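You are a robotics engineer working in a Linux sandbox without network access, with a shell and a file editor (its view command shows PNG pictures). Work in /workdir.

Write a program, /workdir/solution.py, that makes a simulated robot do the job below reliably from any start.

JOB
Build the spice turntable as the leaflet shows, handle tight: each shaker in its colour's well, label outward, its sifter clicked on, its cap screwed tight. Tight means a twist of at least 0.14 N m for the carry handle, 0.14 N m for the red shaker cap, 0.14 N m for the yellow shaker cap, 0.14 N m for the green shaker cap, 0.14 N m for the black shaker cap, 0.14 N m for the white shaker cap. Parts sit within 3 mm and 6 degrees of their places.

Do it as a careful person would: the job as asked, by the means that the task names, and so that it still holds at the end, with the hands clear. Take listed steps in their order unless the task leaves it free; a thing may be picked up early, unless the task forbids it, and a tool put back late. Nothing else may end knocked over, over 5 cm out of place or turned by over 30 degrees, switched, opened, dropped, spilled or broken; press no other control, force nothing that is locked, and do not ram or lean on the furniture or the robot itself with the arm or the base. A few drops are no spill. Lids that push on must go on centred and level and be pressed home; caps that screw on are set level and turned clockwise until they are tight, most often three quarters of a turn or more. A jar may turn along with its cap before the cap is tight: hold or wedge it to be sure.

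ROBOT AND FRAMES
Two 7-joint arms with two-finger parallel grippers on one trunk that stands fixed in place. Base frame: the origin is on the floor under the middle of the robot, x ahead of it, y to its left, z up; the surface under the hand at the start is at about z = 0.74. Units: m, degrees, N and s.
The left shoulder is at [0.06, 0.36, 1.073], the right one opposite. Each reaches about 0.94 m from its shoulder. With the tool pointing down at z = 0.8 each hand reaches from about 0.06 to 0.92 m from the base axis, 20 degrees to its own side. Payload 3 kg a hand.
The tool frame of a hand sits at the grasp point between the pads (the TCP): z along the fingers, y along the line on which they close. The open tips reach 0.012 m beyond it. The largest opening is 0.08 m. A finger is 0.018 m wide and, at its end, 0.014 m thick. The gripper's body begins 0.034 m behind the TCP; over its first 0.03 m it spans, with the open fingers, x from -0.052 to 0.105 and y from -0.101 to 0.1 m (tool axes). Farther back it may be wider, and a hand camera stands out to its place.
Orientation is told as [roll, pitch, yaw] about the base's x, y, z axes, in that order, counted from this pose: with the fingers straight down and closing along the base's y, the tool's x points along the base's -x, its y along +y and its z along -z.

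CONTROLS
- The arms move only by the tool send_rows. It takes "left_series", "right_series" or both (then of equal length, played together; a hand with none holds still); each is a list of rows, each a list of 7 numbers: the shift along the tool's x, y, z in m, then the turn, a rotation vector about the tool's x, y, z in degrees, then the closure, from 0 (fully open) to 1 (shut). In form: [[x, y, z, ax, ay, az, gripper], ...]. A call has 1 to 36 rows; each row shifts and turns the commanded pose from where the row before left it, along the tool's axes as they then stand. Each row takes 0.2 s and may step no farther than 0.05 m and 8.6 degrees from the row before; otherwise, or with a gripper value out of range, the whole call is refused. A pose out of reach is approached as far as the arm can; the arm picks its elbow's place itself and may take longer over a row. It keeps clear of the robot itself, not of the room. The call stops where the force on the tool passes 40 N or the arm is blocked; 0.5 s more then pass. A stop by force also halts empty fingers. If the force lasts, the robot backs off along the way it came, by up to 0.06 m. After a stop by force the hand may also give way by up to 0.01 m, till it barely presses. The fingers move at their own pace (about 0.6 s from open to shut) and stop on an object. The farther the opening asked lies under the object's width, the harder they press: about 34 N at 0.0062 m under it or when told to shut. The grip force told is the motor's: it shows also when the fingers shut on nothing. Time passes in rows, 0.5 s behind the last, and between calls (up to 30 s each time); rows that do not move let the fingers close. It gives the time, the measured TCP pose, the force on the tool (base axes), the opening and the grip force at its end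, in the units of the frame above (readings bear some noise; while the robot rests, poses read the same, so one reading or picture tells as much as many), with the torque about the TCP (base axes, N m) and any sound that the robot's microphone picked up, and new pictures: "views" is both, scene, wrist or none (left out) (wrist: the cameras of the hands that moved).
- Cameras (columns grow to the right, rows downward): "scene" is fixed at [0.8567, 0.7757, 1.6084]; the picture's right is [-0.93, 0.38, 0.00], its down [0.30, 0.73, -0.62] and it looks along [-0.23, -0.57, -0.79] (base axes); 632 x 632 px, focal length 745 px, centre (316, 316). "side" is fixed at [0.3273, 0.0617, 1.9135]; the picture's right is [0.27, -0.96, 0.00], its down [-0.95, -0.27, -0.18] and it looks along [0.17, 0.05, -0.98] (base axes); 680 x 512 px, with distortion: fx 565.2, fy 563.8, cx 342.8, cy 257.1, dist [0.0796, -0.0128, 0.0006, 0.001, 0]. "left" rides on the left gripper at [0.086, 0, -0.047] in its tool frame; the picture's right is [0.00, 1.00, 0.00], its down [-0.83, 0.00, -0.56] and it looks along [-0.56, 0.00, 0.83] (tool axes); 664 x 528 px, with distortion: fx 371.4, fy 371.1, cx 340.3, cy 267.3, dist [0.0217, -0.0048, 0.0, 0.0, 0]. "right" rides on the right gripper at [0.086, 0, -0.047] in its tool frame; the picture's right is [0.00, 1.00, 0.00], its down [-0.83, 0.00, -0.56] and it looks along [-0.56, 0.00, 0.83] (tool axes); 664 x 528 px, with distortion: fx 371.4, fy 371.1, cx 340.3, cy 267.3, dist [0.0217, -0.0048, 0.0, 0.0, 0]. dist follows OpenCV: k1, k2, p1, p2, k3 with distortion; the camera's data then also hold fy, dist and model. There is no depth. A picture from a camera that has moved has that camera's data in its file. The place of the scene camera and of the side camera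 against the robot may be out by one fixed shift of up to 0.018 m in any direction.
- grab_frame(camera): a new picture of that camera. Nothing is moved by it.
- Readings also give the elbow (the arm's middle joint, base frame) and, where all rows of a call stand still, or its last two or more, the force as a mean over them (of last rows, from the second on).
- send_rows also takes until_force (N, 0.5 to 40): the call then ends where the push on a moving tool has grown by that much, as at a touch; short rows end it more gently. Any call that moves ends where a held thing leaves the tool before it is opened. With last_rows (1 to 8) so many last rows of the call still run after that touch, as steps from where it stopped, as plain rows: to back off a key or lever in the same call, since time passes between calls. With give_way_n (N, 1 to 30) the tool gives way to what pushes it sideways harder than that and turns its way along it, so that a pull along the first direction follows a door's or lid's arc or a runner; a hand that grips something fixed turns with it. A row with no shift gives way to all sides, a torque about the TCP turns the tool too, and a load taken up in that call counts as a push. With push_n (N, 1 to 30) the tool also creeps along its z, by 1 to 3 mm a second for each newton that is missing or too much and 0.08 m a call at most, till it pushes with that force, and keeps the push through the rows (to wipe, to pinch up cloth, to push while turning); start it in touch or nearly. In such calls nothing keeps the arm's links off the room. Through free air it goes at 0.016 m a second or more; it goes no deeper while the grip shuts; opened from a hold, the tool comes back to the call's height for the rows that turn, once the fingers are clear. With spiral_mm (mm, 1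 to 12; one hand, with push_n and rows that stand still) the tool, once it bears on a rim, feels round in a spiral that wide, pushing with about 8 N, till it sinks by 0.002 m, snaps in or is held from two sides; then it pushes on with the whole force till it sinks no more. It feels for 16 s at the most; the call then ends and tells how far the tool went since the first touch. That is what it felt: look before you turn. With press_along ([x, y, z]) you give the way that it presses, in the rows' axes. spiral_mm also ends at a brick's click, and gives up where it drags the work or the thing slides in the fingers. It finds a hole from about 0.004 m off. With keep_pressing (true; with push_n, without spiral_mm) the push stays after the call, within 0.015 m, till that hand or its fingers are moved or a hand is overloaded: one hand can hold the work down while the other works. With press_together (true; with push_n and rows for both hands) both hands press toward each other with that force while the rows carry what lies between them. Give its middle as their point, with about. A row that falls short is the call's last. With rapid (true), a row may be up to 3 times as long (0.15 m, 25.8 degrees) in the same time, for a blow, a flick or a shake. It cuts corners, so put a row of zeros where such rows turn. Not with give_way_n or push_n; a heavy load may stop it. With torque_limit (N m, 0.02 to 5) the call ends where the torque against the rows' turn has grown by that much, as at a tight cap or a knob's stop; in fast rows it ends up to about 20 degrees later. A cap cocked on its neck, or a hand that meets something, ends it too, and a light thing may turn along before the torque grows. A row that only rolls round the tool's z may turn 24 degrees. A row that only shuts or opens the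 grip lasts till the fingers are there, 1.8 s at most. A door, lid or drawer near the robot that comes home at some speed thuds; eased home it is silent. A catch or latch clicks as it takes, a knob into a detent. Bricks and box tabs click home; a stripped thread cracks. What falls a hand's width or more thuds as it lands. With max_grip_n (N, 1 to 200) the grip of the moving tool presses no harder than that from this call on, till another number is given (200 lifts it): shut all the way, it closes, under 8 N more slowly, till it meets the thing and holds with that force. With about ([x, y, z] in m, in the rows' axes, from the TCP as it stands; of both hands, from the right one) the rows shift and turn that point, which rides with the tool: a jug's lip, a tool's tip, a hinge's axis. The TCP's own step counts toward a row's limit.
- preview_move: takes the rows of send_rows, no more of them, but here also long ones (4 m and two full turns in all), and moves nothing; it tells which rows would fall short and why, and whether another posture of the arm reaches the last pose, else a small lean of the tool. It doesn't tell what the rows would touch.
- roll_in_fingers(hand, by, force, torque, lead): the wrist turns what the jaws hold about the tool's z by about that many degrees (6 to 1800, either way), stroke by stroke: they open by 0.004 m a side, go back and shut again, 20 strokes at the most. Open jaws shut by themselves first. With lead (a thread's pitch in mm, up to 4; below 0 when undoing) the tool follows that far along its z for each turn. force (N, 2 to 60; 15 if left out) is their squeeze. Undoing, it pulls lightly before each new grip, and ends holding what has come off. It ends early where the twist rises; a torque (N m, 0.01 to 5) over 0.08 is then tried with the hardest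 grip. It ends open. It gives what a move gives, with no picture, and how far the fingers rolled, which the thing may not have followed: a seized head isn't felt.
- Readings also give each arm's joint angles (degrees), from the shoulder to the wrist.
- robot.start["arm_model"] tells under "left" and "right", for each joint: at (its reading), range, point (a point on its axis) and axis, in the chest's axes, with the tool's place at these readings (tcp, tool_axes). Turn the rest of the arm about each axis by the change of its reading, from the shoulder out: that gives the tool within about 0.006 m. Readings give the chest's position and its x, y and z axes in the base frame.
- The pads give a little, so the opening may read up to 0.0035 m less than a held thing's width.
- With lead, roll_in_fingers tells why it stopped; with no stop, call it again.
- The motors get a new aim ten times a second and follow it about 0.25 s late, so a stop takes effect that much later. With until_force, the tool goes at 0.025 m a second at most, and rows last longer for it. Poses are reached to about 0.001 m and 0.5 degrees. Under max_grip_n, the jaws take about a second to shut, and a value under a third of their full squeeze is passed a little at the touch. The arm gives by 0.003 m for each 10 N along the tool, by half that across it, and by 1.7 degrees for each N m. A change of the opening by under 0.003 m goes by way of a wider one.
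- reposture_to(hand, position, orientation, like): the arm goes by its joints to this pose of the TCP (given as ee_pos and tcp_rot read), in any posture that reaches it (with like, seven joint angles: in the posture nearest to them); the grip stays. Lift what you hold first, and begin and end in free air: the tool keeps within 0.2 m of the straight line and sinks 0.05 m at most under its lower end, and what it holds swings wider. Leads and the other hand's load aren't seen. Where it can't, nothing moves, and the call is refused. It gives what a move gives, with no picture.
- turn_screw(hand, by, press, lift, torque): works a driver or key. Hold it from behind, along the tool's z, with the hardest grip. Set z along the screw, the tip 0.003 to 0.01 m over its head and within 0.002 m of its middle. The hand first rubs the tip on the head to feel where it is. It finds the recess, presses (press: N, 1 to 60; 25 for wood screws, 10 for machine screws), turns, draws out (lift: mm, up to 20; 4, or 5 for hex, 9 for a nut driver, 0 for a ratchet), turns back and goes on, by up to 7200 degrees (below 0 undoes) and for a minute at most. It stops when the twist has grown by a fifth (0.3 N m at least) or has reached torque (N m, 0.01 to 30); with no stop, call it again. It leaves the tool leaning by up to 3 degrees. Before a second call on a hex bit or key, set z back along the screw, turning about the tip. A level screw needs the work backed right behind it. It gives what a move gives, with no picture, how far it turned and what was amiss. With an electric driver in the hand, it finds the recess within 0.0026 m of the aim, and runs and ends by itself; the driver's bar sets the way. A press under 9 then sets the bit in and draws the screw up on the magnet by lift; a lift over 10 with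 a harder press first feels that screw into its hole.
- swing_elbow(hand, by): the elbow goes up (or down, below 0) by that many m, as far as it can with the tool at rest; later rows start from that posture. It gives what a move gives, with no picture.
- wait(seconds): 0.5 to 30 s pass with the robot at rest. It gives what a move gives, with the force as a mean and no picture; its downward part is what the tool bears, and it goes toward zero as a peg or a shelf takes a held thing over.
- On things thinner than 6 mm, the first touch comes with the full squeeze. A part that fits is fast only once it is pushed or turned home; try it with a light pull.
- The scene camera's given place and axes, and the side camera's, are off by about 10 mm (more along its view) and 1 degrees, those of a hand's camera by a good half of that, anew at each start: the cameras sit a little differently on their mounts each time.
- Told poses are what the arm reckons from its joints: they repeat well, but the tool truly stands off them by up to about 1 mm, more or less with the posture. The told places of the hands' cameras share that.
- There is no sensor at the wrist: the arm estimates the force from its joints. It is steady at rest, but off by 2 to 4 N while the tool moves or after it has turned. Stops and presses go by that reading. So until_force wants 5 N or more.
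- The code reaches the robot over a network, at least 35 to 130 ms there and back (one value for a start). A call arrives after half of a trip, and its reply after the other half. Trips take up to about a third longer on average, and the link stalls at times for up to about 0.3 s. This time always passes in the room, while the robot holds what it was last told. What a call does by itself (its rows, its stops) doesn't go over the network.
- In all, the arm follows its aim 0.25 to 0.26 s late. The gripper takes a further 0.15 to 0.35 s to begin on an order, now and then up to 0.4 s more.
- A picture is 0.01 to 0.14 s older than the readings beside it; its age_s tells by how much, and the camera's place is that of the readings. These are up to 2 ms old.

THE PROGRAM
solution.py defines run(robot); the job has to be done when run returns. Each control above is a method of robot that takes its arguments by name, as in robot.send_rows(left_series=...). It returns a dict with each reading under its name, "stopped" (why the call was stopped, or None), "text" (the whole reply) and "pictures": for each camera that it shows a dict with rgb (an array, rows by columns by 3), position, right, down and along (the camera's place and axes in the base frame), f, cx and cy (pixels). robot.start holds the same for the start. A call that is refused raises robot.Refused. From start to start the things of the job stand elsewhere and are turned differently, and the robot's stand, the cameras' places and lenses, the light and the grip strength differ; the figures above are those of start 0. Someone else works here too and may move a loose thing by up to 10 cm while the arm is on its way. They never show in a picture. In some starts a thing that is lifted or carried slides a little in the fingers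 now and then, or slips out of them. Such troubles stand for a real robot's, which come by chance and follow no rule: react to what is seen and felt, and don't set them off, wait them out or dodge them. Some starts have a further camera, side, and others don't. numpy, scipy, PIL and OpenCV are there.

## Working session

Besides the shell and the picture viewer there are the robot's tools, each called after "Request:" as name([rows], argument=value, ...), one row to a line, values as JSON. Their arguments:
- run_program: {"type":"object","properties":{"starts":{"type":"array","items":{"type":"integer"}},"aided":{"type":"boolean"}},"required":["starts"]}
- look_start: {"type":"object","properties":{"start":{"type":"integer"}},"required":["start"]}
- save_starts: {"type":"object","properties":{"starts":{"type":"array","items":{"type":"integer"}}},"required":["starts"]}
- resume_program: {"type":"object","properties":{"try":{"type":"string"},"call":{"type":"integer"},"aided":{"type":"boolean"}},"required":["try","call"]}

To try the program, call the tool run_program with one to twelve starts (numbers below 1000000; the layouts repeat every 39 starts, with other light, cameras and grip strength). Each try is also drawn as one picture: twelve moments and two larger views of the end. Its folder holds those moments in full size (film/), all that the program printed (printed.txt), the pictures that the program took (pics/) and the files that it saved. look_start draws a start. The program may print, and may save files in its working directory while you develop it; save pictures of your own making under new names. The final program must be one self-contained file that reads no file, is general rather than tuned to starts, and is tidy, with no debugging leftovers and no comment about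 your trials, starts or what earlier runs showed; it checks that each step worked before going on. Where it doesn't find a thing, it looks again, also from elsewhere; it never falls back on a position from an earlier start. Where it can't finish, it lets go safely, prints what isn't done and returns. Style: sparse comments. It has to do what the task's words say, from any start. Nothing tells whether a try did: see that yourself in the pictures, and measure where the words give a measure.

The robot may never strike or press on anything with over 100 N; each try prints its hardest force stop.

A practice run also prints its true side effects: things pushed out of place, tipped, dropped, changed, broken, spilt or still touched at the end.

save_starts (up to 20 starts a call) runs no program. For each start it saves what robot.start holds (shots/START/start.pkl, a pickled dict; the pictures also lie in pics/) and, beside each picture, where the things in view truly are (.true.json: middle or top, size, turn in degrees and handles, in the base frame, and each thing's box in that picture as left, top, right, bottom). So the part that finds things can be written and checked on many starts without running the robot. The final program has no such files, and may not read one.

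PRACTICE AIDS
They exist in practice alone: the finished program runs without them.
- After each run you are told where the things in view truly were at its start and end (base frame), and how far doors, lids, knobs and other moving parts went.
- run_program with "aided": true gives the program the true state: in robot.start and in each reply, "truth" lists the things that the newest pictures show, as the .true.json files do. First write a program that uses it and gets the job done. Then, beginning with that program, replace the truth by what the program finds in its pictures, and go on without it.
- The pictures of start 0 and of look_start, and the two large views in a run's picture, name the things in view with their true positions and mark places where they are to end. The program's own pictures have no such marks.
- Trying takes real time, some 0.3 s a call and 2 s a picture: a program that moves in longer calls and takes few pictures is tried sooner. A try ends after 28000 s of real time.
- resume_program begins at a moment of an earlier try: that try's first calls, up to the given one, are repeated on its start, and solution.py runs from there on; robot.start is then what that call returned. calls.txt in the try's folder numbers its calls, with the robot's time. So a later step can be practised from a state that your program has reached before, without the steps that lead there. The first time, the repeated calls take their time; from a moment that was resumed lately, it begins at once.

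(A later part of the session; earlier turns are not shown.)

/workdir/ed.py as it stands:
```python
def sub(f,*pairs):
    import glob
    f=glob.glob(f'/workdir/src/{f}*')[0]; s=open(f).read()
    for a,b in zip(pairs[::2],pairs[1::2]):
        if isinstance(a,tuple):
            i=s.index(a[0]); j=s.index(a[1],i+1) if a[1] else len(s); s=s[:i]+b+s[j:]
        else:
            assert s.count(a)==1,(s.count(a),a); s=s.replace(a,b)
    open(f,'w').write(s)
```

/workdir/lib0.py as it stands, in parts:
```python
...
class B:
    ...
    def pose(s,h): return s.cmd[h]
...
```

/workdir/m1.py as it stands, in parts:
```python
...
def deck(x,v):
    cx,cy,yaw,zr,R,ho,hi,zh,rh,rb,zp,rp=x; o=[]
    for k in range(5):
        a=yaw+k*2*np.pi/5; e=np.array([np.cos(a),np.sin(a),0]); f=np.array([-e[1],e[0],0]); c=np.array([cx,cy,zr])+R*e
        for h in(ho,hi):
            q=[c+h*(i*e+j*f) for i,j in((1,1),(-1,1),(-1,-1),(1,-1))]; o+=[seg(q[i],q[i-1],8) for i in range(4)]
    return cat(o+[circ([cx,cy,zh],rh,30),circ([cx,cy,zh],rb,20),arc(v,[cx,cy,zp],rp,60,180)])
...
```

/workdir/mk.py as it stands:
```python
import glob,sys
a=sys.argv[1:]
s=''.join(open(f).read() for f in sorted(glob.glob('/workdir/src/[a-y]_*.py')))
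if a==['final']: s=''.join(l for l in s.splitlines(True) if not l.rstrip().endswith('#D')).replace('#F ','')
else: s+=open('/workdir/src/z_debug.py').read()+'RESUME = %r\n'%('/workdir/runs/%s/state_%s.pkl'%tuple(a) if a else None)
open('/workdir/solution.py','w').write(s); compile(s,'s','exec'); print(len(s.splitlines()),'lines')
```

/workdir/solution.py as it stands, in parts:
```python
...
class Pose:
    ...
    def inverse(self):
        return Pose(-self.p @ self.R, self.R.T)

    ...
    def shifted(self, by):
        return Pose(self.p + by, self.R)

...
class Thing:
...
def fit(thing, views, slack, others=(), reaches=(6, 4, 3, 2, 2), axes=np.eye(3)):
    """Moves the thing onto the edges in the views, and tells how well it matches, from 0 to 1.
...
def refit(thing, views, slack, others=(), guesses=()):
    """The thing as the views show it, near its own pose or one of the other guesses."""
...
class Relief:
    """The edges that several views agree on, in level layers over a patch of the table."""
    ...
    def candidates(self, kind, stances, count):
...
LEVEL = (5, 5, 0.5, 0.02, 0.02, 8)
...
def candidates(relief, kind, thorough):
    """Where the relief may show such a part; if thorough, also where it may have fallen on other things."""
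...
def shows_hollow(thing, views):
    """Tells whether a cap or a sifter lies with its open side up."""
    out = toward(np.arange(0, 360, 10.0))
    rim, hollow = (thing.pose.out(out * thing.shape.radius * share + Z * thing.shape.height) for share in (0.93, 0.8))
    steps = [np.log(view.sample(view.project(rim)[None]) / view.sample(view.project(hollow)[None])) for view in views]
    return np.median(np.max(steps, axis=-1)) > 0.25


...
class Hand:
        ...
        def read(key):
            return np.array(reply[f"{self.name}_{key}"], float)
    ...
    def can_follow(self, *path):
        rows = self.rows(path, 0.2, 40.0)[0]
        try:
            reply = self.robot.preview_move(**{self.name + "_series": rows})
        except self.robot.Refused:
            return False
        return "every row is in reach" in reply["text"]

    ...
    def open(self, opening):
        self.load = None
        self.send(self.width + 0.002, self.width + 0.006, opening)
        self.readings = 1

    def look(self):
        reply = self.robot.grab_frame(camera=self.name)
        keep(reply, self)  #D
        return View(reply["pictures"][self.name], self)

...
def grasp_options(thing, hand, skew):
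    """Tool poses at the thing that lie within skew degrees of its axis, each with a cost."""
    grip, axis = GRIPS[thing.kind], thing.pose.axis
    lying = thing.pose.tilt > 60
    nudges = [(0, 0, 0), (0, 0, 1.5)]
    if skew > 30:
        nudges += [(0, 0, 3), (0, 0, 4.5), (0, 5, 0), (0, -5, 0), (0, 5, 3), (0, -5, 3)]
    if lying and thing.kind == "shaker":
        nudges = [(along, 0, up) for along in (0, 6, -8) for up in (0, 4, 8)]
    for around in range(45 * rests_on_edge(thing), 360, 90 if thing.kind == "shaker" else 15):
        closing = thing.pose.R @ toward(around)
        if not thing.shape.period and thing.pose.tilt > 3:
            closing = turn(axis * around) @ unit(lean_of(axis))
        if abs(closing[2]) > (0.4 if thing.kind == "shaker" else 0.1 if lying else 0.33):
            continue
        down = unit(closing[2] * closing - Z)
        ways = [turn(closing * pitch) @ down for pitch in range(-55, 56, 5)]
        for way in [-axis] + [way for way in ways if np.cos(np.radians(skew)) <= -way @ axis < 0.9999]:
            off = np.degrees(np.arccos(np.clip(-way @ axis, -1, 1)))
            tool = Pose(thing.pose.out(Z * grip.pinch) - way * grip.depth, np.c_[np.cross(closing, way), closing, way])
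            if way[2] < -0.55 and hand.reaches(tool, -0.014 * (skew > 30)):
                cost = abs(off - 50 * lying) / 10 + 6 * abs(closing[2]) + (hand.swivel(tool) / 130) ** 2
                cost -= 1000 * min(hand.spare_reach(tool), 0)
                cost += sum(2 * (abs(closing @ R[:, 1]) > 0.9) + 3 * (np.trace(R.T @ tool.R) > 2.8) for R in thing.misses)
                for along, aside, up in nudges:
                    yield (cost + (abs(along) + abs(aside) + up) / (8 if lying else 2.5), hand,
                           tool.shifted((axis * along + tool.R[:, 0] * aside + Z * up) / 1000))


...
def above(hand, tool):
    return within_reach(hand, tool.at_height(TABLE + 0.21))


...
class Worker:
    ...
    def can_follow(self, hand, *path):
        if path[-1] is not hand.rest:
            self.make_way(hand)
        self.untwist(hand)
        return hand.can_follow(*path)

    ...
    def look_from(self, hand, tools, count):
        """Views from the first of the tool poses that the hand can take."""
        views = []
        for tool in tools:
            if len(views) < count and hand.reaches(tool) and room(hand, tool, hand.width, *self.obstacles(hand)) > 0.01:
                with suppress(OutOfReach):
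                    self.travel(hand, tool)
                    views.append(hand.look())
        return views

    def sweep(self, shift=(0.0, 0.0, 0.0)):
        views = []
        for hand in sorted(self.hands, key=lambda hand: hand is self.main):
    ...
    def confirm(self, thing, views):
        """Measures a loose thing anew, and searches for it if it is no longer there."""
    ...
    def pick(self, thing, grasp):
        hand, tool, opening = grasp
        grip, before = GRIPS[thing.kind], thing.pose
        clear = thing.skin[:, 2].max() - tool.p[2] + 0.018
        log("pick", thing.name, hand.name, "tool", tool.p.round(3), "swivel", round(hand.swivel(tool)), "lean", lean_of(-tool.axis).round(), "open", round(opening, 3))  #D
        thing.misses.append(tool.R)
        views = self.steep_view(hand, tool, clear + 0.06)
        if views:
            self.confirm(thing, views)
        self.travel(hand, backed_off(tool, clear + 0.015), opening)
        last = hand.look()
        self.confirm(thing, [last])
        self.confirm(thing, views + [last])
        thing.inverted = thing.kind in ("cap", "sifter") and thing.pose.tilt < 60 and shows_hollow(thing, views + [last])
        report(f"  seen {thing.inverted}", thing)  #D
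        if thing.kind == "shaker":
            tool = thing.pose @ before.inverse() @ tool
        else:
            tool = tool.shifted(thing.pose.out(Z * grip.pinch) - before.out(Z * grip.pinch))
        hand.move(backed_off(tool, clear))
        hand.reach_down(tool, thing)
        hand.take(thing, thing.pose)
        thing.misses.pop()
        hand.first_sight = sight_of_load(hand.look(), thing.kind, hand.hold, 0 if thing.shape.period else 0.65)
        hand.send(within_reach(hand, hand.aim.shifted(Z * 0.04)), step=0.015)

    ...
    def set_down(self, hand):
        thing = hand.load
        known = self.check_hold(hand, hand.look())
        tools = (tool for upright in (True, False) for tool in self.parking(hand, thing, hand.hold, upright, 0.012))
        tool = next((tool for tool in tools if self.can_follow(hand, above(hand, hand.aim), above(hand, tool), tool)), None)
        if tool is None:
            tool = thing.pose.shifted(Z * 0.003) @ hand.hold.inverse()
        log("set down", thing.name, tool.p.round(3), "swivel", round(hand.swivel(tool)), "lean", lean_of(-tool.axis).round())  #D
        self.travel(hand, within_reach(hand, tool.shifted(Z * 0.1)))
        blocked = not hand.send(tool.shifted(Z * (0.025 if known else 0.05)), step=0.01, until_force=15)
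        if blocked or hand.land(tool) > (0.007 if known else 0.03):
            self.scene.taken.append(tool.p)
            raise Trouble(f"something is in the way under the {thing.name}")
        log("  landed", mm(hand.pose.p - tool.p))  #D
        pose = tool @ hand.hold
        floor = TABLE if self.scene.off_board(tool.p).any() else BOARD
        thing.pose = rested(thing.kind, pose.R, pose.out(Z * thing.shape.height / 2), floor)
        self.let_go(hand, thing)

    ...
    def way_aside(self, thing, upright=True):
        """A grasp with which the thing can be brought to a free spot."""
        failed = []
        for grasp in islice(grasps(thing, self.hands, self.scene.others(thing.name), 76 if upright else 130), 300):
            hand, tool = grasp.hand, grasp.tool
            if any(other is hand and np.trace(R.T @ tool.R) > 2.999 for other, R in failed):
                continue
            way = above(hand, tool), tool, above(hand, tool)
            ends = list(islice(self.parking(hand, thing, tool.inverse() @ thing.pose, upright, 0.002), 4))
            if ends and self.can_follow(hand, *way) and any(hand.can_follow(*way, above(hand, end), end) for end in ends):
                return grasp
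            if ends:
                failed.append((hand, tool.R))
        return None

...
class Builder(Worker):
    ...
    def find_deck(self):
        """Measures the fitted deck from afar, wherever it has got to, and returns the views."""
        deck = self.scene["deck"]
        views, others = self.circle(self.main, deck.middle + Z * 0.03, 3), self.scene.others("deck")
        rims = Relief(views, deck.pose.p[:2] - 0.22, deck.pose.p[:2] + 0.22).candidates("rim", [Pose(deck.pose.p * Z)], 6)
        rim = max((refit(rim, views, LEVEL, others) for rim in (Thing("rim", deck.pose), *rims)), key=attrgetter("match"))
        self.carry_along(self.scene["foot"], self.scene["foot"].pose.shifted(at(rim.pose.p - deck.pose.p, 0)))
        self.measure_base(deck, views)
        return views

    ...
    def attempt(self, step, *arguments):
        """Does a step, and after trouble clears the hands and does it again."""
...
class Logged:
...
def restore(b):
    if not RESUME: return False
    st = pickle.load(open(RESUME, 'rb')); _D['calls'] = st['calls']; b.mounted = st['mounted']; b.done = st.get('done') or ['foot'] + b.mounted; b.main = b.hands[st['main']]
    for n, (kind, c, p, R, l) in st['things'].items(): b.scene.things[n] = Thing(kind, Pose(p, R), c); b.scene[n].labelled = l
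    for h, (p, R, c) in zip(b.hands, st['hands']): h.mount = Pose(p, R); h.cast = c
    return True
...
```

```bash
cd /workdir && python3 - <<'E'
from ed import sub
sub('a_', 'from collections import namedtuple\n', 'import re\nfrom collections import namedtuple\n')
sub('f_', 'FULL_OPENING = 0.08\n', 'FULL_OPENING = 0.08\nTIP = 0.012\n')
E
sed -n '1,95p' src/b_shapes.py; cat src/d_see.py src/e_scene.py
```

```text
# ---------------------------------------------------------------- shapes

class Solid:
    """A drum (half: its radius) or a block (half: two half widths), sized in mm."""

    def __init__(self, half, low, high, bevel=0.0, place=Pose(), opaque=True, drawn=True):
        self.round, self.opaque, self.drawn, self.bevel = np.isscalar(half), opaque, drawn, bevel / 1000
        self.half = np.append(np.broadcast_to(half, 2), (high - low) / 2) / 1000
        self.place = place @ Pose(Z * (low + high) / 2000)

    def distance(self, points):
        local = self.place.into(points)
        out = np.abs(local) - self.half
        if self.round:
            out = np.stack([np.hypot(local[:, 0], local[:, 1]) - self.half[0], out[:, 2]], 1)
        return np.linalg.norm(np.maximum(out, 0), axis=1) + np.minimum(out.max(1), 0)

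    def hides(self, points, eye):
        start = self.place.into(points)
        ray = self.place.into(eye) - start + 1e-9
        half = self.half - 0.0002 - self.bevel / 2
        ends = np.sort([(-half - start) / ray, (half - start) / ray], axis=0)
        enter, leave = np.maximum(ends[0].max(1), 0), np.minimum(ends[1].min(1), 1)
        if self.round:
            start, ray = start[:, :2], ray[:, :2]
            length = (ray ** 2).sum(1)
            nearest = -(start * ray).sum(1) / length
            chord = np.sqrt(np.maximum(nearest ** 2 - ((start ** 2).sum(1) - half[0] ** 2) / length, 0))
            enter, leave = np.maximum(enter, nearest - chord), np.minimum(leave, nearest + chord)
        return enter < leave

    @cached_property
    def creases(self):
        """Points on the edges, with the normals of the two faces that meet there."""
        core, found = self.half - self.bevel, []
        faces = (Z, -Z) if self.half[2] else (Z,)
        if self.round:
            out = toward(180 * spread(np.pi * self.half[0], 60))
            found = [(out * core + face * core, out, face) for face in faces]
        else:
            pairs = list(product((X, Y, -X, -Y), faces))
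            pairs += list(product((X, -X), (Y, -Y))) if self.half[2] else []
            for a, b in pairs:
                run = np.abs(np.cross(a, b)) * core
                found.append(((a + b) * core + np.outer(spread(run.sum(), 30), run), a, b))
        return np.concatenate([np.broadcast_arrays(*edge) for edge in found], 1)

    def outline(self, eye):
        eye = self.place.into(eye)
        points, a, b = self.creases
        along, sight = np.cross(a, b), eye - points
        facing = ((a * sight).sum(1) > 0).astype(int) + ((b * sight).sum(1) > 0)
        shown = facing == 1 if self.bevel else facing > 0
        if not self.half[2]:
            shown = sight[:, 2] > 0
        out = unit(np.cross(along, sight))
        points = points + self.bevel * out * np.sign((out * (a + b)).sum(1, keepdims=True))
        points, along = points[shown], along[shown]
        if self.round and self.half[2] and apart(eye, Z) > 1.5 * self.half[0]:
            graze = np.degrees(np.arccos(self.half[0] / apart(eye, Z)))
            rise = self.half[2] - self.bevel
            for side in (-graze, graze):
                line = toward(heading(eye) + side) * self.half[0] + np.outer(spread(rise, 30), Z * rise)
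                points, along = np.vstack([points, line]), np.vstack([along, 0 * line + Z])
        return self.place.out(points), along @ self.place.R.T

    def skin(self, spacing):
        axes = [np.linspace(-1, 1, int(2 * half / spacing) + 2) for half in self.half]
        grid = np.array(list(product(*axes)))
        grid = grid[np.abs(grid).max(1) == 1]
        if self.round:
            grid[:, :2] = unit(grid[:, :2]) * np.abs(grid[:, :2]).max(1, keepdims=True)
        return self.place.out(grid * self.half)


def spread(half_length, most):
    count = int(np.clip(half_length / 0.0017, 2, most))
    return (np.arange(count) + 0.5) * 2 / count - 1


class Shape:
    """Solids about the z axis, with the origin in the middle of the underside.

    period: the turn after which it looks the same (0: any); sure: the match that leaves no doubt that it is seen.
    """

    def __init__(self, *solids, period=0, sure=0.62):
        self.solids, self.period, self.sure = solids, period, sure
        self.bodies = [solid for solid in solids if solid.half[2]]
        corners = np.vstack([solid.skin(1.0) for solid in solids])
        self.height = corners[:, 2].max()
        self.radius = np.hypot(corners[:, 0], corners[:, 1]).max()

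    @cached_property
    def skin(self):
# ---------------------------------------------------------------- seeing

class View:
    """A picture of a hand camera, freed of distortion."""

    def __init__(self, picture, hand):
        self.focal = np.array([picture["f"], picture.get("fy", picture["f"])])
        self.centre = np.array([picture["cx"], picture["cy"]])
        self.K = np.vstack([np.c_[np.diag(self.focal), self.centre], Z])
        rgb = cv2.undistort(picture["rgb"], self.K, np.array(picture.get("dist", [0] * 5), float))
        self.grey = cv2.cvtColor(rgb, cv2.COLOR_RGB2GRAY)
        self.tone = cv2.GaussianBlur((rgb.astype(np.uint16) + 25) * 128, (7, 7), 0.7)
        axes = np.array([picture["right"], picture["down"], picture["along"]]).T
        self.told = Pose(picture["position"], Rotation.from_matrix(axes).as_matrix())
        self.hand, self.tool, self.fingers = hand, hand.pose, fingers(round(hand.width, 3))
        self.load = hand.load and Thing(hand.load.kind, hand.pose @ hand.hold)

    @property
    def camera(self):
        return self.told @ self.hand.mount

    @property
    def finger_row(self):
        return int(self.project(self.tool.out(np.array([[0.012, 0, 0.015]])))[0, 1])

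    def project(self, points):
        local = self.camera.into(points)
        return local[..., :2] / np.maximum(local[..., 2:], 1e-3) * self.focal + self.centre

    def rays(self, pixels):
        return np.c_[(pixels - self.centre) / self.focal, np.ones(len(pixels))]

    def meet(self, rays, height):
        rays = rays @ self.camera.R.T
        return self.camera.p + rays * (height - self.camera.p[2]) / rays[:, 2:]

    def shows(self, points, others=()):
        pixels, eye = self.project(points), self.camera.p
        shown = ((pixels > 8) & (pixels < np.subtract(self.grey.shape[::-1], 9))).all(1)
        if shown.any():
            shown &= ~self.fingers.hides(self.tool.into(points), self.tool.into(eye))
            for other in filter(None, (self.load, *others)):
                shown &= ~other.hides(points, eye)
        return shown

    def sample(self, pixels):
        return cv2.remap(self.tone, pixels.astype(np.float32), None, cv2.INTER_CUBIC,
                         borderMode=cv2.BORDER_REPLICATE).astype(np.float32)

    def edges_near(self, points, along, reach):
        """For each point, the plane through the eye and the edge found beside it, and that edge's strength."""
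        pixels = self.project(points)
        run = unit(self.project(points + 1e-4 * along) - pixels)
        across = run[:, ::-1] * (1, -1)
        steps = np.arange(-np.ceil(reach) - 1.5, np.ceil(reach) + 1.6, 0.5)
        line = pixels[:, None] + across[:, None] * steps[:, None]
        strips = np.array([self.sample(line + k * run[:, None]) for k in (-1.5, 0, 1.5)])
        strips /= strips.mean((0, 2), keepdims=True)
        tone = strips.mean(0)
        rise = np.linalg.norm(tone[:, 4:] - tone[:, :-4], axis=2)
        askew = np.linalg.norm(strips[2] - strips[0], axis=2)[:, 3:-3] / 1.5
        before, rise, after, steps = rise[:, :-2], rise[:, 1:-1], rise[:, 2:], steps[3:-3]
        clean = np.maximum(rise - askew, 0) * ((rise > before) & (rise >= after))
        best = (np.sqrt(clean) * np.exp(-(steps / reach) ** 2)).argmax(1)
        pick = np.arange(len(best)), best
        offset = steps[best] + 0.25 * ((after - before) / np.maximum(2 * rise - before - after, 1e-3))[pick]
        rays = self.rays(pixels + across * offset[:, None])
        planes = np.cross(rays, np.c_[run, np.zeros(len(best))]) @ self.camera.R.T
        depth = self.camera.into(points)[:, 2:]
        return planes * self.focal[0] / depth, clean[pick] ** 2 / (clean[pick] ** 2 + 0.06 ** 2)


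def fit(thing, views, slack, others=(), reaches=(6, 4, 3, 2, 2), axes=np.eye(3)):
    """Moves the thing onto the edges in the views, and tells how well it matches, from 0 to 1.

    slack: how far it is expected to shift (mm) and turn (degrees) along and about the axes.
    """
    stiffness = np.diag(1 / np.r_[np.divide(slack[:3], 1000), np.radians(slack[3:])] ** 2)
    moved = np.zeros(6)
    rim = thing.pose.out(thing.shape.outline(thing.pose.into(Z * 100))[0])
    views = [view for view in views if view.shows(rim).mean() > 0.2]
    for reach in reaches:
        rows, misses, strengths, count = [], [], [], 0
        for view in views:
            points, along = thing.shape.outline(thing.pose.into(view.camera.p))
            points, along = thing.pose.out(points), along @ thing.pose.R.T
            shown, count = view.shows(points, others), count + len(points)
            if shown.any():
                points = points[shown]
                zoom = max(1.0, 0.2 / np.linalg.norm(thing.middle - view.camera.p))
                planes, strength = view.edges_near(points, along[shown], reach * zoom)
                rows.append(np.c_[planes @ axes, np.cross(points - thing.middle, planes) @ axes] / zoom)
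                misses.append(((points - view.camera.p) * planes).sum(1) / zoom)
                strengths.append(strength)
        if sum(map(len, rows)) < 15:
            thing.match = 0.0
            return thing
        rows, misses, strengths = np.vstack(rows), np.concatenate(misses), np.concatenate(strengths)
        weighted = rows.T * strengths / (1 + (3 * misses / reach) ** 2)
        step = -np.linalg.solve(weighted @ rows + stiffness, weighted @ misses + stiffness @ moved)
        moved += step
        thing.pose = Pose(thing.middle + axes @ step[:3], turn(np.degrees(axes @ step[3:]))) \
            @ thing.pose.shifted(-thing.middle)
    thing.match, thing.in_sight = float(np.mean(strengths * np.exp(-(misses / 1.3) ** 2))), len(misses) / count
    return thing


def refit(thing, views, slack, others=(), guesses=()):
    """The thing as the views show it, near its own pose or one of the other guesses."""
    def trial(guess):
        return fit(Thing(thing.kind, guess, thing.colour), views, slack, others)

    seen = trial(thing.pose)
    if seen.certainty < 1.05:
        guesses = [*guesses, *(thing.pose.shifted(toward(60.0 * way) * 0.0035) for way in range(6))]
        best = max(map(trial, guesses), key=attrgetter("match"))
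        return best if best.match > seen.match + 0.03 else seen
    return seen


def sight_of_load(view, kind, hold, enough):
    """Where the view shows a held part in the tool's frame, and how well it matches there.

    If it does not match well enough where it is expected, it is sought where it may have slid to.
    """
    def trial(guess, slack):
        seen = fit(Thing(kind, view.tool @ guess), [view], np.multiply((1, 1, 1, 0.1, 1.5, 1.5), slack),
                   axes=view.tool.R, reaches=(4, 3, 2, 2))
        return view.tool.inverse() @ seen.pose, seen.match

    view.load = None
    sight = trial(hold, 0.3)
    if sight[1] >= enough and np.linalg.norm(sight[0].p - hold.p) < 0.0015:
        return sight
    return max((trial(Pose((x / 1000, 0, z / 1000), turn(Y * pitch)) @ hold, 1.5)
                for x, z, pitch in product((0, -3, 3), (0, -3, 3, 6, 9), (0, -6, 6))), key=itemgetter(1))


def calibrate(hands, views, foot):
    """Finds how each camera truly sits on its hand, from points seen in several views."""
    sift, matcher, marks, pairs = cv2.SIFT_create(1500, contrastThreshold=0.02), cv2.BFMatcher(), [], []
    top = foot.pose.out(Z * 0.018)
    for view in views:
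        spots, codes = sift.detectAndCompute(view.grey[:view.finger_row - 25], None)
        if len(spots) > 10:
            marks.append((view, view.rays(np.array([spot.pt for spot in spots]) - 0.25), codes))
    for (a, rays_a, codes_a), (b, rays_b, codes_b) in combinations(marks, 2):
        same = np.array([(best.queryIdx, best.trainIdx) for best, second in matcher.knnMatch(codes_a, codes_b, 2)
                         if best.distance < 0.7 * second.distance])
        if len(same) > 8 and np.linalg.norm(a.told.p - b.told.p) > 0.03:
            rolled = np.linalg.norm(a.tool.p - b.tool.p) < 0.005
            same = same[::len(same) // (400 if rolled else 30) + 1]
            rays_a, rays_b = rays_a[same[:, 0]], rays_b[same[:, 1]]
            on_foot = np.linalg.norm(a.meet(rays_a, top[2]) - top, axis=1) < 0.065
            pairs.append((a, b, rays_a, rays_b, on_foot))

    def misses(offsets, height=None):
        height = height or top[2] + offsets[-1] * 0.01
        for hand, offset in zip(hands, offsets[:-1].reshape(-1, 6)):
            hand.mount = Pose(offset[:3] * 0.01, turn(offset[3:]))
        found = [offsets]
        for a, b, rays_a, rays_b, on_foot in pairs:
            between = a.camera.inverse() @ b.camera
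            essential = np.cross(between.p, between.R.T).T
            lines_a, lines_b = rays_b @ essential.T, rays_a @ essential
            scale = np.sqrt((lines_a[:, :2] ** 2 + lines_b[:, :2] ** 2).sum(1))
            found.append((a.focal[0] * (rays_a * lines_a).sum(1) / scale)[~on_foot])
            found.append(700 * (a.meet(rays_a, height) - b.meet(rays_b, height))[on_foot, :2].ravel())
        return np.concatenate(found)

    offsets = np.zeros(6 * len(hands) + 1)
    for pixels in (6.0, 1.5):
        offsets = least_squares(misses, offsets, loss="cauchy", f_scale=pixels, xtol=1e-3).x
    height = min((TABLE + 0.018, BOARD + 0.018), key=lambda z: abs(top[2] + offsets[-1] * 0.01 - z))
    log("foot top", top[2] + offsets[-1] * 0.01, offsets.round(2))  #D
    offsets = least_squares(misses, offsets, loss="cauchy", f_scale=0.7, xtol=1e-3, args=(height,)).x
    return int((np.abs(misses(offsets, height)) < 1).sum())


class Relief:
    """The edges that several views agree on, in level layers over a patch of the table."""

    CELL, RISE = 0.002, 0.004

    def __init__(self, views, low, high):
        self.views, self.low, self.layers = views, np.array(low), {}
        self.size = tuple(int(n) for n in np.subtract(high, low) / self.CELL)
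        x, y = (self.low[i] + self.CELL * np.arange(self.size[i], dtype=np.float32) for i in (0, 1))
        self.weights = []
        for view in views:
            eye = view.camera.p
            slant = np.hypot(x - eye[0], y[:, None] - eye[1]) / (eye[2] - TABLE)
            self.weights.append(np.clip(2.2 - 1.7 * slant, 0, 1).astype(np.float16))

    def layer(self, level):
        """Edge directions as complex numbers with doubled angles."""
        if level not in self.layers:
            total, count = np.zeros(self.size[::-1], np.complex64), 0.3
            for view, weight in zip(self.views, self.weights):
                tone, weight = np.log(view.tone[:view.finger_row], dtype=np.float32), weight.astype(np.float32)
                corner = at(self.low, TABLE + level * self.RISE) - view.camera.p
                warp = view.K @ view.camera.R.T @ np.c_[X * self.CELL, Y * self.CELL, corner]
                flat = cv2.warpPerspective(tone, warp, self.size, borderValue=(np.nan,) * 3,
                                           flags=cv2.WARP_INVERSE_MAP | cv2.INTER_LINEAR)
                dx, dy = cv2.Sobel(flat, -1, 1, 0), cv2.Sobel(flat, -1, 0, 1)
                xx, yy, xy = (cv2.transform(both, np.ones((1, 3))) for both in (dx * dx, dy * dy, dx * dy))
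                grain = (xx - yy + 2j * xy) * (weight / (xx + yy + 0.6))
                seen = np.isfinite(xx + yy)
                total, count = total + np.where(seen, grain, 0), count + seen * weight
            self.layers[level] = total / count
        return self.layers[level]

    def match(self, shape, pose):
        """How well the shape, seen from above and shifted to each cell, lies on edges."""
        points, along = shape.outline(pose.into(Z * 100))
        points, along = pose.out(points), along @ pose.R.T
        cells = np.round((points - Z * TABLE) / (self.CELL, self.CELL, self.RISE)).astype(int)
        skip = len(cells) // 70 + 1
        total = np.zeros(self.size[::-1], np.float32)
        for (i, j, level), run in zip(cells[::skip], along[::skip]):
            into, out_of = (tuple(slice(max(k, 0), min(k, 0) or None) for k in shift) for shift in ((-j, -i), (j, i)))
            total[into] -= (self.layer(level)[out_of] * np.complex64(complex(run[0], -run[1]) ** 2)).real
        return total / len(cells[::skip])

    def candidates(self, kind, stances, count):
        best, which = np.zeros(self.size[::-1], np.float32), np.zeros(self.size[::-1], int)
        for index, pose in enumerate(stances):
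            score = self.match(SHAPES[kind], pose)
            which[score > best] = index
            best = np.maximum(best, score)
        peaks = np.argwhere((best == cv2.dilate(best, np.ones((9, 9)))) & (best > 0.1))
        for j, i in sorted(peaks, key=lambda peak: -best[tuple(peak)])[:count]:
            yield Thing(kind, stances[which[j, i]].shifted(at(self.low + np.multiply((i, j), self.CELL), 0)))


# ---------------------------------------------------------------- finding things

LOOSE = (5, 5, 3, 8, 8, 8)
LEVEL = (5, 5, 0.5, 0.02, 0.02, 8)
LEANS = {"ring": (16,), "sifter": (24, 37), "cap": (22,), "shaker": (18,)}
# the radius at which a part shows its colour
PAINTED = {"shaker": 0.008, "sifter": 0.0135, "cap": 0.0185}
# log(red / green), log(blue / green) and log(brightness / the picture's) for each colour
PLASTIC = np.array([(0.95, -0.1, -0.2), (0.13, -1.05, 0.3), (-0.6, -0.55, -0.15), (0.02, -0.02, -0.6), (0.0, -0.03, 0.55)])
SPICES = np.array([(0.6, -0.15, 0.0), (0.14, -0.62, 0.3), (-0.11, -0.38, -0.1), (0.04, -0.05, -0.2), (0.02, -0.14, 0.45)])


def tipped(yaw, lean, roll):
    return turn(Z * yaw) @ turn(Y * lean) @ turn(Z * roll)


def rested(kind, R, xy, floor):
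    shape = SHAPES[kind]
    return Pose(at(xy[:2] - R[:2, 2] * shape.height / 2, floor - (shape.skin @ R[2]).min()), R)


def stances(kind):
    """The ways in which a part can rest: upright, leaning on the board's edge, or lying."""
    shape, floors = SHAPES[kind], (TABLE, BOARD)
    yaws = np.arange(0, shape.period, 0.25 / shape.radius) if shape.period else [0]
    ways = [*product(yaws, [0], [0], floors), *product(range(0, 360, 45), LEANS.get(kind, ()), [0], [TABLE])]
    if kind in ("shaker", "handle", "cap"):
        yaws = range(0, 180 if kind == "cap" else 360, 5 if kind == "handle" else 10)
        ways += product(yaws, [90], {0, shape.period / 2}, floors)
    return [rested(kind, tipped(yaw, lean, roll), Z, floor) for yaw, lean, roll, floor in ways]


def candidates(relief, kind, thorough):
    """Where the relief may show such a part; if thorough, also where it may have fallen on other things."""
    yield from relief.candidates(kind, stances(kind), 40)
    chance, most = np.random.default_rng(0), {"deck": 20, "shaker": 115, "handle": 115}.get(kind, 90)
    for _ in range(10 * thorough):
        ways = chance.uniform(0, (360, most, 360, 0.26), (300, 4))
        yield from relief.candidates(kind, [rested(kind, tipped(*way[:3]), Z, TABLE + way[3] ** 2) for way in ways], 2)


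def paint(points, views, others=()):
    seen = []
    for view in views:
        shown = view.shows(points, others)
        if shown.mean() > 0.6:
            red, green, blue = rgb = np.median(view.sample(view.project(points[shown])[None])[0], axis=0)
            shade = rgb.mean() / view.tone[:view.finger_row:8, ::8].mean()
            seen.append(np.log([red / green, blue / green, shade]) - view.hand.cast)
    return np.median(seen, axis=0) if seen else np.zeros(3)


def colour_of(thing, views, others, wanted):
    ring = toward(np.arange(0, 360, 20.0)) * PAINTED[thing.kind] + Z * min(thing.shape.height * 0.9, 0.057)
    seen = paint(thing.pose.out(ring), views, others)
    hues, shades = np.hsplit(SPICES if thing.kind == "shaker" else PLASTIC, [2])
    hues = hues * np.clip(hues @ seen[:2] / (hues ** 2).sum(1), 0.6, 1.6)[:, None]
    doubts = np.linalg.norm(np.c_[hues - seen[:2], 0.4 * (shades - seen[2])], axis=1)
    return COLOURS[np.argmin(doubts - [0.15 * (f"{colour} {thing.kind}" in wanted) for colour in COLOURS])]


def shows_hollow(thing, views):
    """Tells whether a cap or a sifter lies with its open side up."""
    out = toward(np.arange(0, 360, 10.0))
    rim, hollow = (thing.pose.out(out * thing.shape.radius * share + Z * thing.shape.height) for share in (0.93, 0.8))
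    steps = [np.log(view.sample(view.project(rim)[None]) / view.sample(view.project(hollow)[None])) for view in views]
    return np.median(np.max(steps, axis=-1)) > 0.25


def turn_to_colours(deck, views):
    """Turns the deck's frame so that each well is where its colour is seen."""
    ring = toward(np.arange(0, 360, 30.0)) * 0.012 + Z * 0.025
    seen = np.array([paint((deck.pose @ well).out(ring), views) for well in WELLS.values()])
    steps = min(range(5), key=lambda step: np.abs(np.roll(seen, -step, axis=0) - PLASTIC).sum())
    deck.pose = deck.pose @ Pose(R=turn(Z * 72 * steps))


def print_on_faces(shaker, views, others=()):
    """How much print each of a shaker's four faces shows; nan for a face that was not seen well."""
    across, up = np.meshgrid(np.linspace(-0.013, 0.013, 27), np.linspace(0.012, 0.054, 43))
    patch = np.c_[np.full(across.size, 0.021), across.ravel(), up.ravel()]
    prints = []
    for side in range(4):
        face = shaker.pose @ Pose(R=turn(Z * 90 * side))
        points, seen = face.out(patch), []
        for view in views:
            sight = view.camera.p - points.mean(0)
            sharpness = unit(sight) @ face.R[:, 0] / np.linalg.norm(sight)
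            if sharpness > 1.0 and unit(sight) @ face.R[:, 0] > 0.3 and view.shows(points[::11], others).mean() > 0.95:
                grey = np.log(view.sample(view.project(points).reshape(43, 27, 2)).mean(2))
                lines = grey.mean(1)
                dips = [min(lines[row - 6:row].max(), lines[row:row + 7].max()) - lines[row] for row in range(27, 34)]
                seen.append((sharpness, max(dips)))
        prints.append(np.median([amount for _, amount in sorted(seen)[-3:]]) if seen else np.nan)
    return np.array(prints)


class Scene:
    """What is known of the things on the table."""

    def __init__(self):
        self.things, self.taken = {}, []

    def __getitem__(self, name):
        if name not in self.things:
            raise Trouble(f"the {name} is not to be seen")
        return self.things[name]

    def others(self, *names):
        return [thing for name, thing in self.things.items() if name not in names]

    def missing(self, kind=""):
        return [name for name in PARTS if name not in self.things and name.endswith(kind)]

    def off_board(self, point):
        """The way from the nearest place on the board to the point."""
        board = self["board"].pose
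        local, half = board.into(point)[:2], SHAPES["board"].solids[0].half[:2] - 0.008
        return board.R[:2, :2] @ (local - np.clip(local, -half, half))

    def find_furniture(self, views, relief):
        poses = [Pose(Z * TABLE, turn(Z * yaw)) for yaw in np.arange(-6, 6.1, 0.5)]
        board = max((fit(thing, views, (5, 5, 0.1, 0.01, 0.01, 1)) for thing in relief.candidates("board", poses, 2)),
                    key=attrgetter("match"), default=None)
        if board is None:
            raise Trouble("the board is not to be seen")
        cards = [board.pose @ Pose((behind, aside, 0), turn(-Y * 60)) @ Pose(X * 0.1485)
                 for behind in (0.165, 0.175, 0.185) for aside in np.arange(-0.18, 0.19, 0.015)]
        self.things["board"] = board
        self.things["leaflet"] = max((fit(Thing("leaflet", card), views, (5, 5, 1, 0.02, 0.3, 0.5), reaches=(10, 6, 4, 2))
                                      for card in cards), key=attrgetter("match"))

    def polish(self, thing, views):
        """The best fit among the poses that look much like the thing's own."""
        kind, pose, shape = thing.kind, thing.pose, thing.shape
        away, top = self.off_board(thing.middle), pose.out(Z * shape.height)
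        on_edge = 0 < np.linalg.norm(away) < shape.radius + 0.008 + shape.height / 4
        floors = (TABLE, BOARD) if on_edge else (TABLE if away.any() else BOARD,)
        trials = [(pose, LOOSE)]
        if pose.tilt > 60:
            for flip, slide, floor in product((0, 180), np.linspace(-0.014, 0.014, 5), floors):
                trials.append((rested(kind, turn(Z * flip) @ pose.R, thing.middle + pose.axis * slide, floor), LOOSE))
        else:
            for yaw, floor in product((-6, 0, 6) if kind == "shaker" else (0,), floors):
                trials.append((rested(kind, turn(Z * (pose.yaw + yaw)), thing.middle, floor), LEVEL))
            if on_edge and kind in LEANS:
                ways = (-45, -20, 0, 20, 45) if np.abs(away).min() > 0.002 else (0,)
                if kind == "shaker":
                    ways = [0] + [wrap(pose.yaw - heading(away), middle, 90) for middle in (-45, 45)]
                for way, lean in product(ways, range(LEANS[kind][0] - 4, LEANS[kind][-1] + 5, 4)):
                    R = turn(toward(heading(away) + way + 90) * lean) @ turn(Z * pose.yaw)
                    trials += [(rested(kind, R, xy, TABLE), LOOSE)
                               for xy in (thing.middle, top - R[:, 2] * shape.height / 2)]
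        fits = [fit(Thing(kind, guess, thing.colour), views, slack, self.others(thing.name), (4, 3, 2, 2))
                for guess, slack in trials]
        for trial in fits:
            skin = trial.skin
            gap = min(skin[:, 2].min() - TABLE, self["board"].distance(skin).min())
            trial.match = trial.match * min(trial.in_sight / 0.5, 1) - 60 * max(-gap - 0.003, 0)
        return max(fits, key=lambda trial: trial.match + 0.06 * (trial.pose.tilt < 0.1))

    def has_room_for(self, thing):
        return not any(thing.overlaps(other) for other in self.others("board"))

    def admit(self, thing, views):
        if thing.kind in COLOURED:
            thing.colour = colour_of(thing, views, self.others(), self.missing())
        if thing.kind == "deck":
            turn_to_colours(thing, views)
        if thing.name in self.missing() and self.has_room_for(thing):
            self.things[thing.name] = thing

    def find(self, relief, kinds=("foot", "deck", "ring", "cap", "handle", "sifter", "shaker"), thorough=True):
        """Looks for the missing parts, and returns the doubtful sightings, the likeliest first."""
        views, doubtful = relief.views, []
        for kind in filter(self.missing, kinds):
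            for thing in candidates(relief, kind, thorough):
                if self.has_room_for(thing) and fit(thing, views, LOOSE, self.others()).match > 0.2:
                    thing = self.polish(thing, views)
                    if 0.6 < thing.certainty < 1:
                        thing = self.polish(thing, views)
                    if thing.certainty < 1:
                        doubtful.append(thing)
                    else:
                        self.admit(thing, views)
                if not self.missing(kind):
                    break
        doubtful.sort(key=attrgetter("certainty"), reverse=True)
        for thing in doubtful:
            if thorough and thing.certainty > 0.8:
                self.admit(thing, views)
        return doubtful
```

```bash
cd /workdir && python3 mk.py final && awk 'length>120{print FNR": "length}' solution.py | tr '\n' ' '; python3 - <<'E'
import ast,re,collections
s=open('/workdir/solution.py').read(); t=ast.parse(s)
words=collections.Counter(re.findall(r'\w+',s))
for n in ast.walk(t):
    if isinstance(n,(ast.FunctionDef,ast.ClassDef)) and words[n.name]<2: print('unused def',n.name)
    if isinstance(n,ast.alias) and words[n.asname or n.name]<2: print('unused import',n.name)
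    if isinstance(n,ast.Name) and isinstance(n.ctx,ast.Store) and words[n.id]<2: print('unused name',n.id)
loads={n.attr for n in ast.walk(t) if isinstance(n,ast.Attribute) and isinstance(n.ctx,ast.Load)}
print('attrs never read',{n.attr for n in ast.walk(t) if isinstance(n,ast.Attribute) and isinstance(n.ctx,ast.Store)}-loads)
for f in ast.walk(t):
    if isinstance(f,ast.FunctionDef):
        L={n.id for n in ast.walk(f) if isinstance(n,ast.Name) and isinstance(n.ctx,ast.Load)}
        S={n.id for n in ast.walk(f) if isinstance(n,ast.Name) and isinstance(n.ctx,ast.Store)}|{a.arg for a in f.args.args}
        if S-L-{'_'}: print(f.name,S-L)
E
```

```text
1816 lines
529: 123 530: 122 650: 122 990: 122 1289: 121 1333: 124 1379: 122 1510: 122 1511: 122 unused def __matmul__
unused def __getitem__
attrs never read set()
viewpoint {'self'}
check_hold {'self'}
release {'self'}
```

```bash
cd /workdir && python3 - <<'E'
from ed import sub
sub('e_', "PLASTIC = np.array([(0.95, -0.1, -0.2), (0.13, -1.05, 0.3), (-0.6, -0.55, -0.15), (0.02, -0.02, -0.6), (0.0, -0.03, 0.55)])",
"PLASTIC = np.array([(0.95, -0.1, -0.2), (0.13, -1.05, 0.3), (-0.6, -0.55, -0.15),\n                    (0.02, -0.02, -0.6), (0.0, -0.03, 0.55)])",
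"SPICES = np.array([(0.6, -0.15, 0.0), (0.14, -0.62, 0.3), (-0.11, -0.38, -0.1), (0.04, -0.05, -0.2), (0.02, -0.14, 0.45)])",
"SPICES = np.array([(0.6, -0.15, 0.0), (0.14, -0.62, 0.3), (-0.11, -0.38, -0.1),\n                   (0.04, -0.05, -0.2), (0.02, -0.14, 0.45)])",
('        self.things["board"] = board\n', '\n    def polish'),
'''        leaflets = [fit(Thing("leaflet", card), views, (5, 5, 1, 0.02, 0.3, 0.5), reaches=(10, 6, 4, 2))
                    for card in cards]
        self.things.update(board=board, leaflet=max(leaflets, key=attrgetter("match")))
''')
sub('g_', "                cost += sum(2 * (abs(closing @ R[:, 1]) > 0.9) + 3 * (np.trace(R.T @ tool.R) > 2.8) for R in thing.misses)\n",
"                for missed in thing.misses:\n                    cost += 2 * (abs(closing @ missed[:, 1]) > 0.9) + 3 * (np.trace(missed.T @ tool.R) > 2.8)\n")
sub('h_', '''        last = hand.look()
        self.confirm(thing, [last])
        self.confirm(thing, views + [last])
        thing.inverted = thing.kind in ("cap", "sifter") and thing.pose.tilt < 60 and shows_hollow(thing, views + [last])
''', '''        views.append(hand.look())
        self.confirm(thing, views[-1:])
        self.confirm(thing, views)
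        thing.inverted = thing.kind in ("cap", "sifter") and thing.pose.tilt < 60 and shows_hollow(thing, views)
''',
'''        tool = next((tool for tool in tools if self.can_follow(hand, above(hand, hand.aim), above(hand, tool), tool)), None)
        if tool is None:
            tool = thing.pose.shifted(Z * 0.003) @ hand.hold.inverse()
''', '''        tools = (tool for tool in tools if self.can_follow(hand, above(hand, hand.aim), above(hand, tool), tool))
        tool = next(tools, thing.pose.shifted(Z * 0.003) @ hand.hold.inverse())
''',
'''            if ends and self.can_follow(hand, *way) and any(hand.can_follow(*way, above(hand, end), end) for end in ends):
                return grasp
            if ends:
                failed.append((hand, tool.R))
''', '''            if not ends:
                continue
            if self.can_follow(hand, *way) and any(hand.can_follow(*way, above(hand, end), end) for end in ends):
                return grasp
            failed.append((hand, tool.R))
''')
sub('i_', '''        rims = Relief(views, deck.pose.p[:2] - 0.22, deck.pose.p[:2] + 0.22).candidates("rim", [Pose(deck.pose.p * Z)], 6)
        rim = max((refit(rim, views, LEVEL, others) for rim in (Thing("rim", deck.pose), *rims)), key=attrgetter("match"))
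''', '''        relief = Relief(views, deck.pose.p[:2] - 0.22, deck.pose.p[:2] + 0.22)
        rims = [Thing("rim", deck.pose), *relief.candidates("rim", [Pose(deck.pose.p * Z)], 6)]
        rim = max((refit(rim, views, LEVEL, others) for rim in rims), key=attrgetter("match"))
''')
E
python3 mk.py final && awk 'length>120{print FNR": "length}' solution.py; python3 mk.py 046_start24 472; cat >> solution.py <<'E'

_next = Builder.install_next
def _only(self, kind):
    if kind != 'sifter': raise KeyboardInterrupt
    _next(self, kind)
Builder.install_next = _only
E
```

```text
1820 lines
1907 lines
```

Request:
resume_program(try="046_start24", call=472, aided=true)

```text
start 24: the program did not end by itself; ended at 619 s after 132 calls; force stops 0; side effects: none; picture: runs/050_start24/film.png
truly, at the start (base frame, m): turntable foot middle [0.69, 0.22, 0.784], turned -90.0 degrees; bearing ring middle [0.469, 0.256, 0.751], turned -75.0 degrees; turntable deck middle [0.637, 0.568, 0.766], turned -147.0 degrees; chili shaker middle [0.525, -0.063, 0.793], turned 168.0 degrees; mustard shaker middle [0.546, 0.294, 0.793], turned -11.0 degrees; dill shaker middle [0.579, 0.104, 0.793], turned -29.0 degrees; pepper shaker middle [0.66, 0.386, 0.793], turned -156.0 degrees; garlic shaker middle [0.641, -0.153, 0.793], turned 65.0 degrees; red sifter middle [0.595, -0.035, 0.756], turned -110.0 degrees; red shaker cap middle [0.736, -0.026, 0.762], turned -70.0 degrees; yellow sifter middle [0.455, 0.112, 0.744], turned -98.0 degrees; yellow shaker cap middle [0.79, -0.191, 0.75], turned -155.0 degrees; green sifter middle [0.408, -0.122, 0.744], turned 173.0 degrees; green shaker cap middle [0.807, -0.106, 0.757], turned -177.0 degrees;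 black sifter middle [0.386, -0.011, 0.744], turned -105.0 degrees; black shaker cap middle [0.52, 0.023, 0.762], turned 132.0 degrees
truly, at the end (base frame, m): turntable foot middle [0.69, 0.22, 0.784], turned -90.0 degrees; bearing ring middle [0.69, 0.221, 0.774], turned -89.0 degrees; turntable deck middle [0.691, 0.22, 0.793], turned -165.0 degrees; chili shaker middle [0.675, 0.279, 0.827], turned -165.0 degrees; mustard shaker middle [0.629, 0.223, 0.827], turned -93.0 degrees; dill shaker middle [0.668, 0.162, 0.827], turned -21.0 degrees; pepper shaker middle [0.739, 0.181, 0.827], turned 52.0 degrees; garlic shaker middle [0.743, 0.253, 0.827], turned 124.0 degrees; red sifter middle [0.675, 0.279, 0.867], turned -63.0 degrees; red shaker cap middle [0.736, -0.026, 0.762], turned -70.0 degrees; yellow sifter middle [0.629, 0.223, 0.867], turned -4.0 degrees; yellow shaker cap middle [0.79, -0.191, 0.75], turned -155.0 degrees; green sifter middle [0.668, 0.162, 0.867], turned -126.0 degrees; green shaker cap middle [0.807, -0.106, 0.757], turned -177.0 degrees; black sifter middle [0.739, 0.181, 0.867], turned -60.0 degrees; black shaker cap middle [0.52, 0.023, 0.762], turned 132.0 degrees
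Traceback (most recent call last):
  File "solution.py", line 1850, in run
    builder.build()
    ~~~~~~~~~~~~~^^
  File "solution.py", line 1834, in build
    self.attempt(self.install_next, name.split()[-1])
    ~~~~~~~~~~~~^^^^^^^^^^^^^^^^^^^^^^^^^^^^^^^^^^^^^
  File "solution.py", line 1785, in attempt
    return step(*arguments)
  File "solution.py", line 1911, in _only
    if kind != 'sifter': raise KeyboardInterrupt
                         ^^^^^^^^^^^^^^^^^^^^^^^
KeyboardInterrupt
```

```bash
cd /workdir && grep -E "press|down|CLICK|HEARD|TROUBLE|follow" runs/050_start24/log.txt | cut -c1-150
```

```text
493 517    press 2.4 [-2.  -0.4  3.5] True
494 518   down -0.0 [0.3 0.1 0.1]
498 520   follow [0.5 -0.2 0.0] red sifter [0.676 0.279 0.866] tilt 0 match 0.93 err [0.1 0.2 -0.7] tilt 0 dyaw -0
519 540    press 2.2 [-1.2  0.1  3. ] True
520 540   down 0.0 [0.6 -0.1 0.0]
524 543   follow [0.5 -0.3 -0.2] green sifter [0.669 0.162 0.866] tilt 0 match 0.89 err [-0.2 -0.3 -0.9] tilt 0 dyaw -0
541 557 set down white sifter [ 0.631 -0.099  0.765] swivel 6 lean [-0. -0.  0.]
546 566    press 2.5 [-1.8 -0.5  5.7] False
573 594    press 2.3 [-2.4  1.3  4.3] True
574 594   down -0.1 [-0.4 -0.3 0.1]
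578 597   follow [-0.2 -0.3 -0.1] white sifter [0.743 0.253 0.866] tilt 0 match 0.88
599 616    press 2.1 [-1.   0.5  5.5] True
600 617   down -0.3 [0.4 -0.5 -0.2]
604 619   follow [0.6 -0.9 -0.4] black sifter [0.74  0.181 0.866] tilt 0 match 0.91 err [0.8 -0.5 -1.1] tilt 0 dyaw -0
```

```bash
cd /workdir && python3 mk.py 046_start24 554; cat >> solution.py <<'E'

def run(robot):
    robot = Logged(robot); b = Builder(robot); restore(b); b.done.remove('red sifter')
    b.attempt(b.install_next, 'sifter'); b.attempt(b.install_next, 'sifter'); print(open('log.txt').read())
E
```

```text
1907 lines
```

Request:
resume_program(try="046_start24", call=553, aided=true)

```text
start 24: the program ran to its end; ended at 612 s after 35 calls; force stops 0; side effects: none; picture: runs/051_start24/film.png
truly, at the start (base frame, m): turntable foot middle [0.69, 0.22, 0.784], turned -90.0 degrees; bearing ring middle [0.469, 0.256, 0.751], turned -75.0 degrees; turntable deck middle [0.637, 0.568, 0.766], turned -147.0 degrees; chili shaker middle [0.525, -0.063, 0.793], turned 168.0 degrees; mustard shaker middle [0.546, 0.294, 0.793], turned -11.0 degrees; dill shaker middle [0.579, 0.104, 0.793], turned -29.0 degrees; pepper shaker middle [0.66, 0.386, 0.793], turned -156.0 degrees; garlic shaker middle [0.641, -0.153, 0.793], turned 65.0 degrees; red sifter middle [0.595, -0.035, 0.756], turned -110.0 degrees; red shaker cap middle [0.736, -0.026, 0.762], turned -70.0 degrees; yellow sifter middle [0.455, 0.112, 0.744], turned -98.0 degrees; yellow shaker cap middle [0.79, -0.191, 0.75], turned -155.0 degrees; green sifter middle [0.408, -0.122, 0.744], turned 173.0 degrees; green shaker cap middle [0.807, -0.106, 0.757], turned -177.0 degrees; black sifter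 middle [0.386, -0.011, 0.744], turned -105.0 degrees; black shaker cap middle [0.52, 0.023, 0.762], turned 132.0 degrees
truly, at the end (base frame, m): turntable foot middle [0.69, 0.22, 0.784], turned -90.0 degrees; turntable deck middle [0.691, 0.22, 0.793], turned -165.0 degrees; chili shaker middle [0.674, 0.279, 0.827], turned -165.0 degrees; mustard shaker middle [0.629, 0.223, 0.827], turned -93.0 degrees; dill shaker middle [0.668, 0.162, 0.827], turned -21.0 degrees; pepper shaker middle [0.739, 0.181, 0.827], turned 51.0 degrees; garlic shaker middle [0.743, 0.253, 0.827], turned 124.0 degrees; red sifter middle [0.674, 0.279, 0.867], turned -64.0 degrees; red shaker cap middle [0.736, -0.026, 0.762], turned -70.0 degrees; yellow sifter middle [0.629, 0.223, 0.867], turned -3.0 degrees; yellow shaker cap middle [0.79, -0.191, 0.75], turned -155.0 degrees; green sifter middle [0.668, 0.162, 0.867], turned -124.0 degrees; green shaker cap middle [0.807, -0.106, 0.757], turned -177.0 degrees; black sifter middle [0.386, -0.011, 0.744], turned -105.0 degrees; black shaker cap middle [0.52, 0.023, 0.762], turned 132.0 degrees; white sifter middle [0.745, -0.118, 0.756], turned -90.0 degrees
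555 0   let go [-0.7 -0.3 56.3] 0.95 ('[0.3 -0.1 0.2]', 0) 
557 579   follow [-1.7 -0.4 -0.3] red sifter [0.675 0.279 0.866] tilt 0 match 0.91 err [0.8 -0.2 0.0] tilt 0 dyaw -0
561 586    press 2.3 [-1.3  2.   5.3] True
563 589   CLICK True
564 589 pick green sifter left tool [ 0.408 -0.123  0.753] swivel -6 lean [-0.  0.  0.] open 0.05
567 592   confirm green sifter [0.4 0.5 0.0] 0.92 1
570 594   confirm green sifter [0.2 -0.0 0.0] 0.91 1
570 594   confirm green sifter [-0.1 0.0 0.0] 0.9 2
570 594   seen False green sifter [ 0.408 -0.122  0.744] tilt 0 match 0.90 err [0.0 -0.2 0.2] tilt 0 dyaw -0
573 598   shut 0.0332 [1.2 0.4 1.3]
581 604   hold green sifter [-0.2 0.4 -0.1] [-0.4 -0.2 -0.5] [-0.  -0.1 -0. ] 0.77 0.79 true-seen ('[0.7 -0.2 -0.0]', 0) 
581 604   base deck [0.0 -0.2 0.1] 0.4 0.67 2
581 604   true deck [0.691 0.219 0.793] tilt 0 match 0.00 err [0.0 0.5 -0.2] tilt 0 dyaw -0
581 604   base green shaker [-0.2 -0.4 0.0] 1.5 0.45 2
581 604   true green shaker [0.668 0.161 0.827] tilt 0 match 0.00 err [0.4 0.3 -0.2] tilt 0 dyaw 1
582 606   above [0.3 -0.0 9.9]
584 609    press 2.3 [-2.4 -0.3  4.1] True
585 609   down -0.1 [0.0 0.5 0.0]
587 611   let go [-1.1 0.4 7.6] 0.91 ('[0.5 -0.2 -0.7]', 0) 
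589 612   follow [0.2 0.7 -0.4] green sifter [0.669 0.162 0.866] tilt 0 match 0.90 err [0.7 -0.0 -1.1] tilt 0 dyaw -0
```

```bash
cd /workdir && python3 mk.py && df -h /workdir | tail -1 && du -sh runs && free -m | head -2
```

```text
1907 lines
/dev/vda        252G  7.9G   74G  10% /
6.3G	runs
               total        used        free      shared  buff/cache   available
Mem:            3984         399        3502          13         339        3584
```

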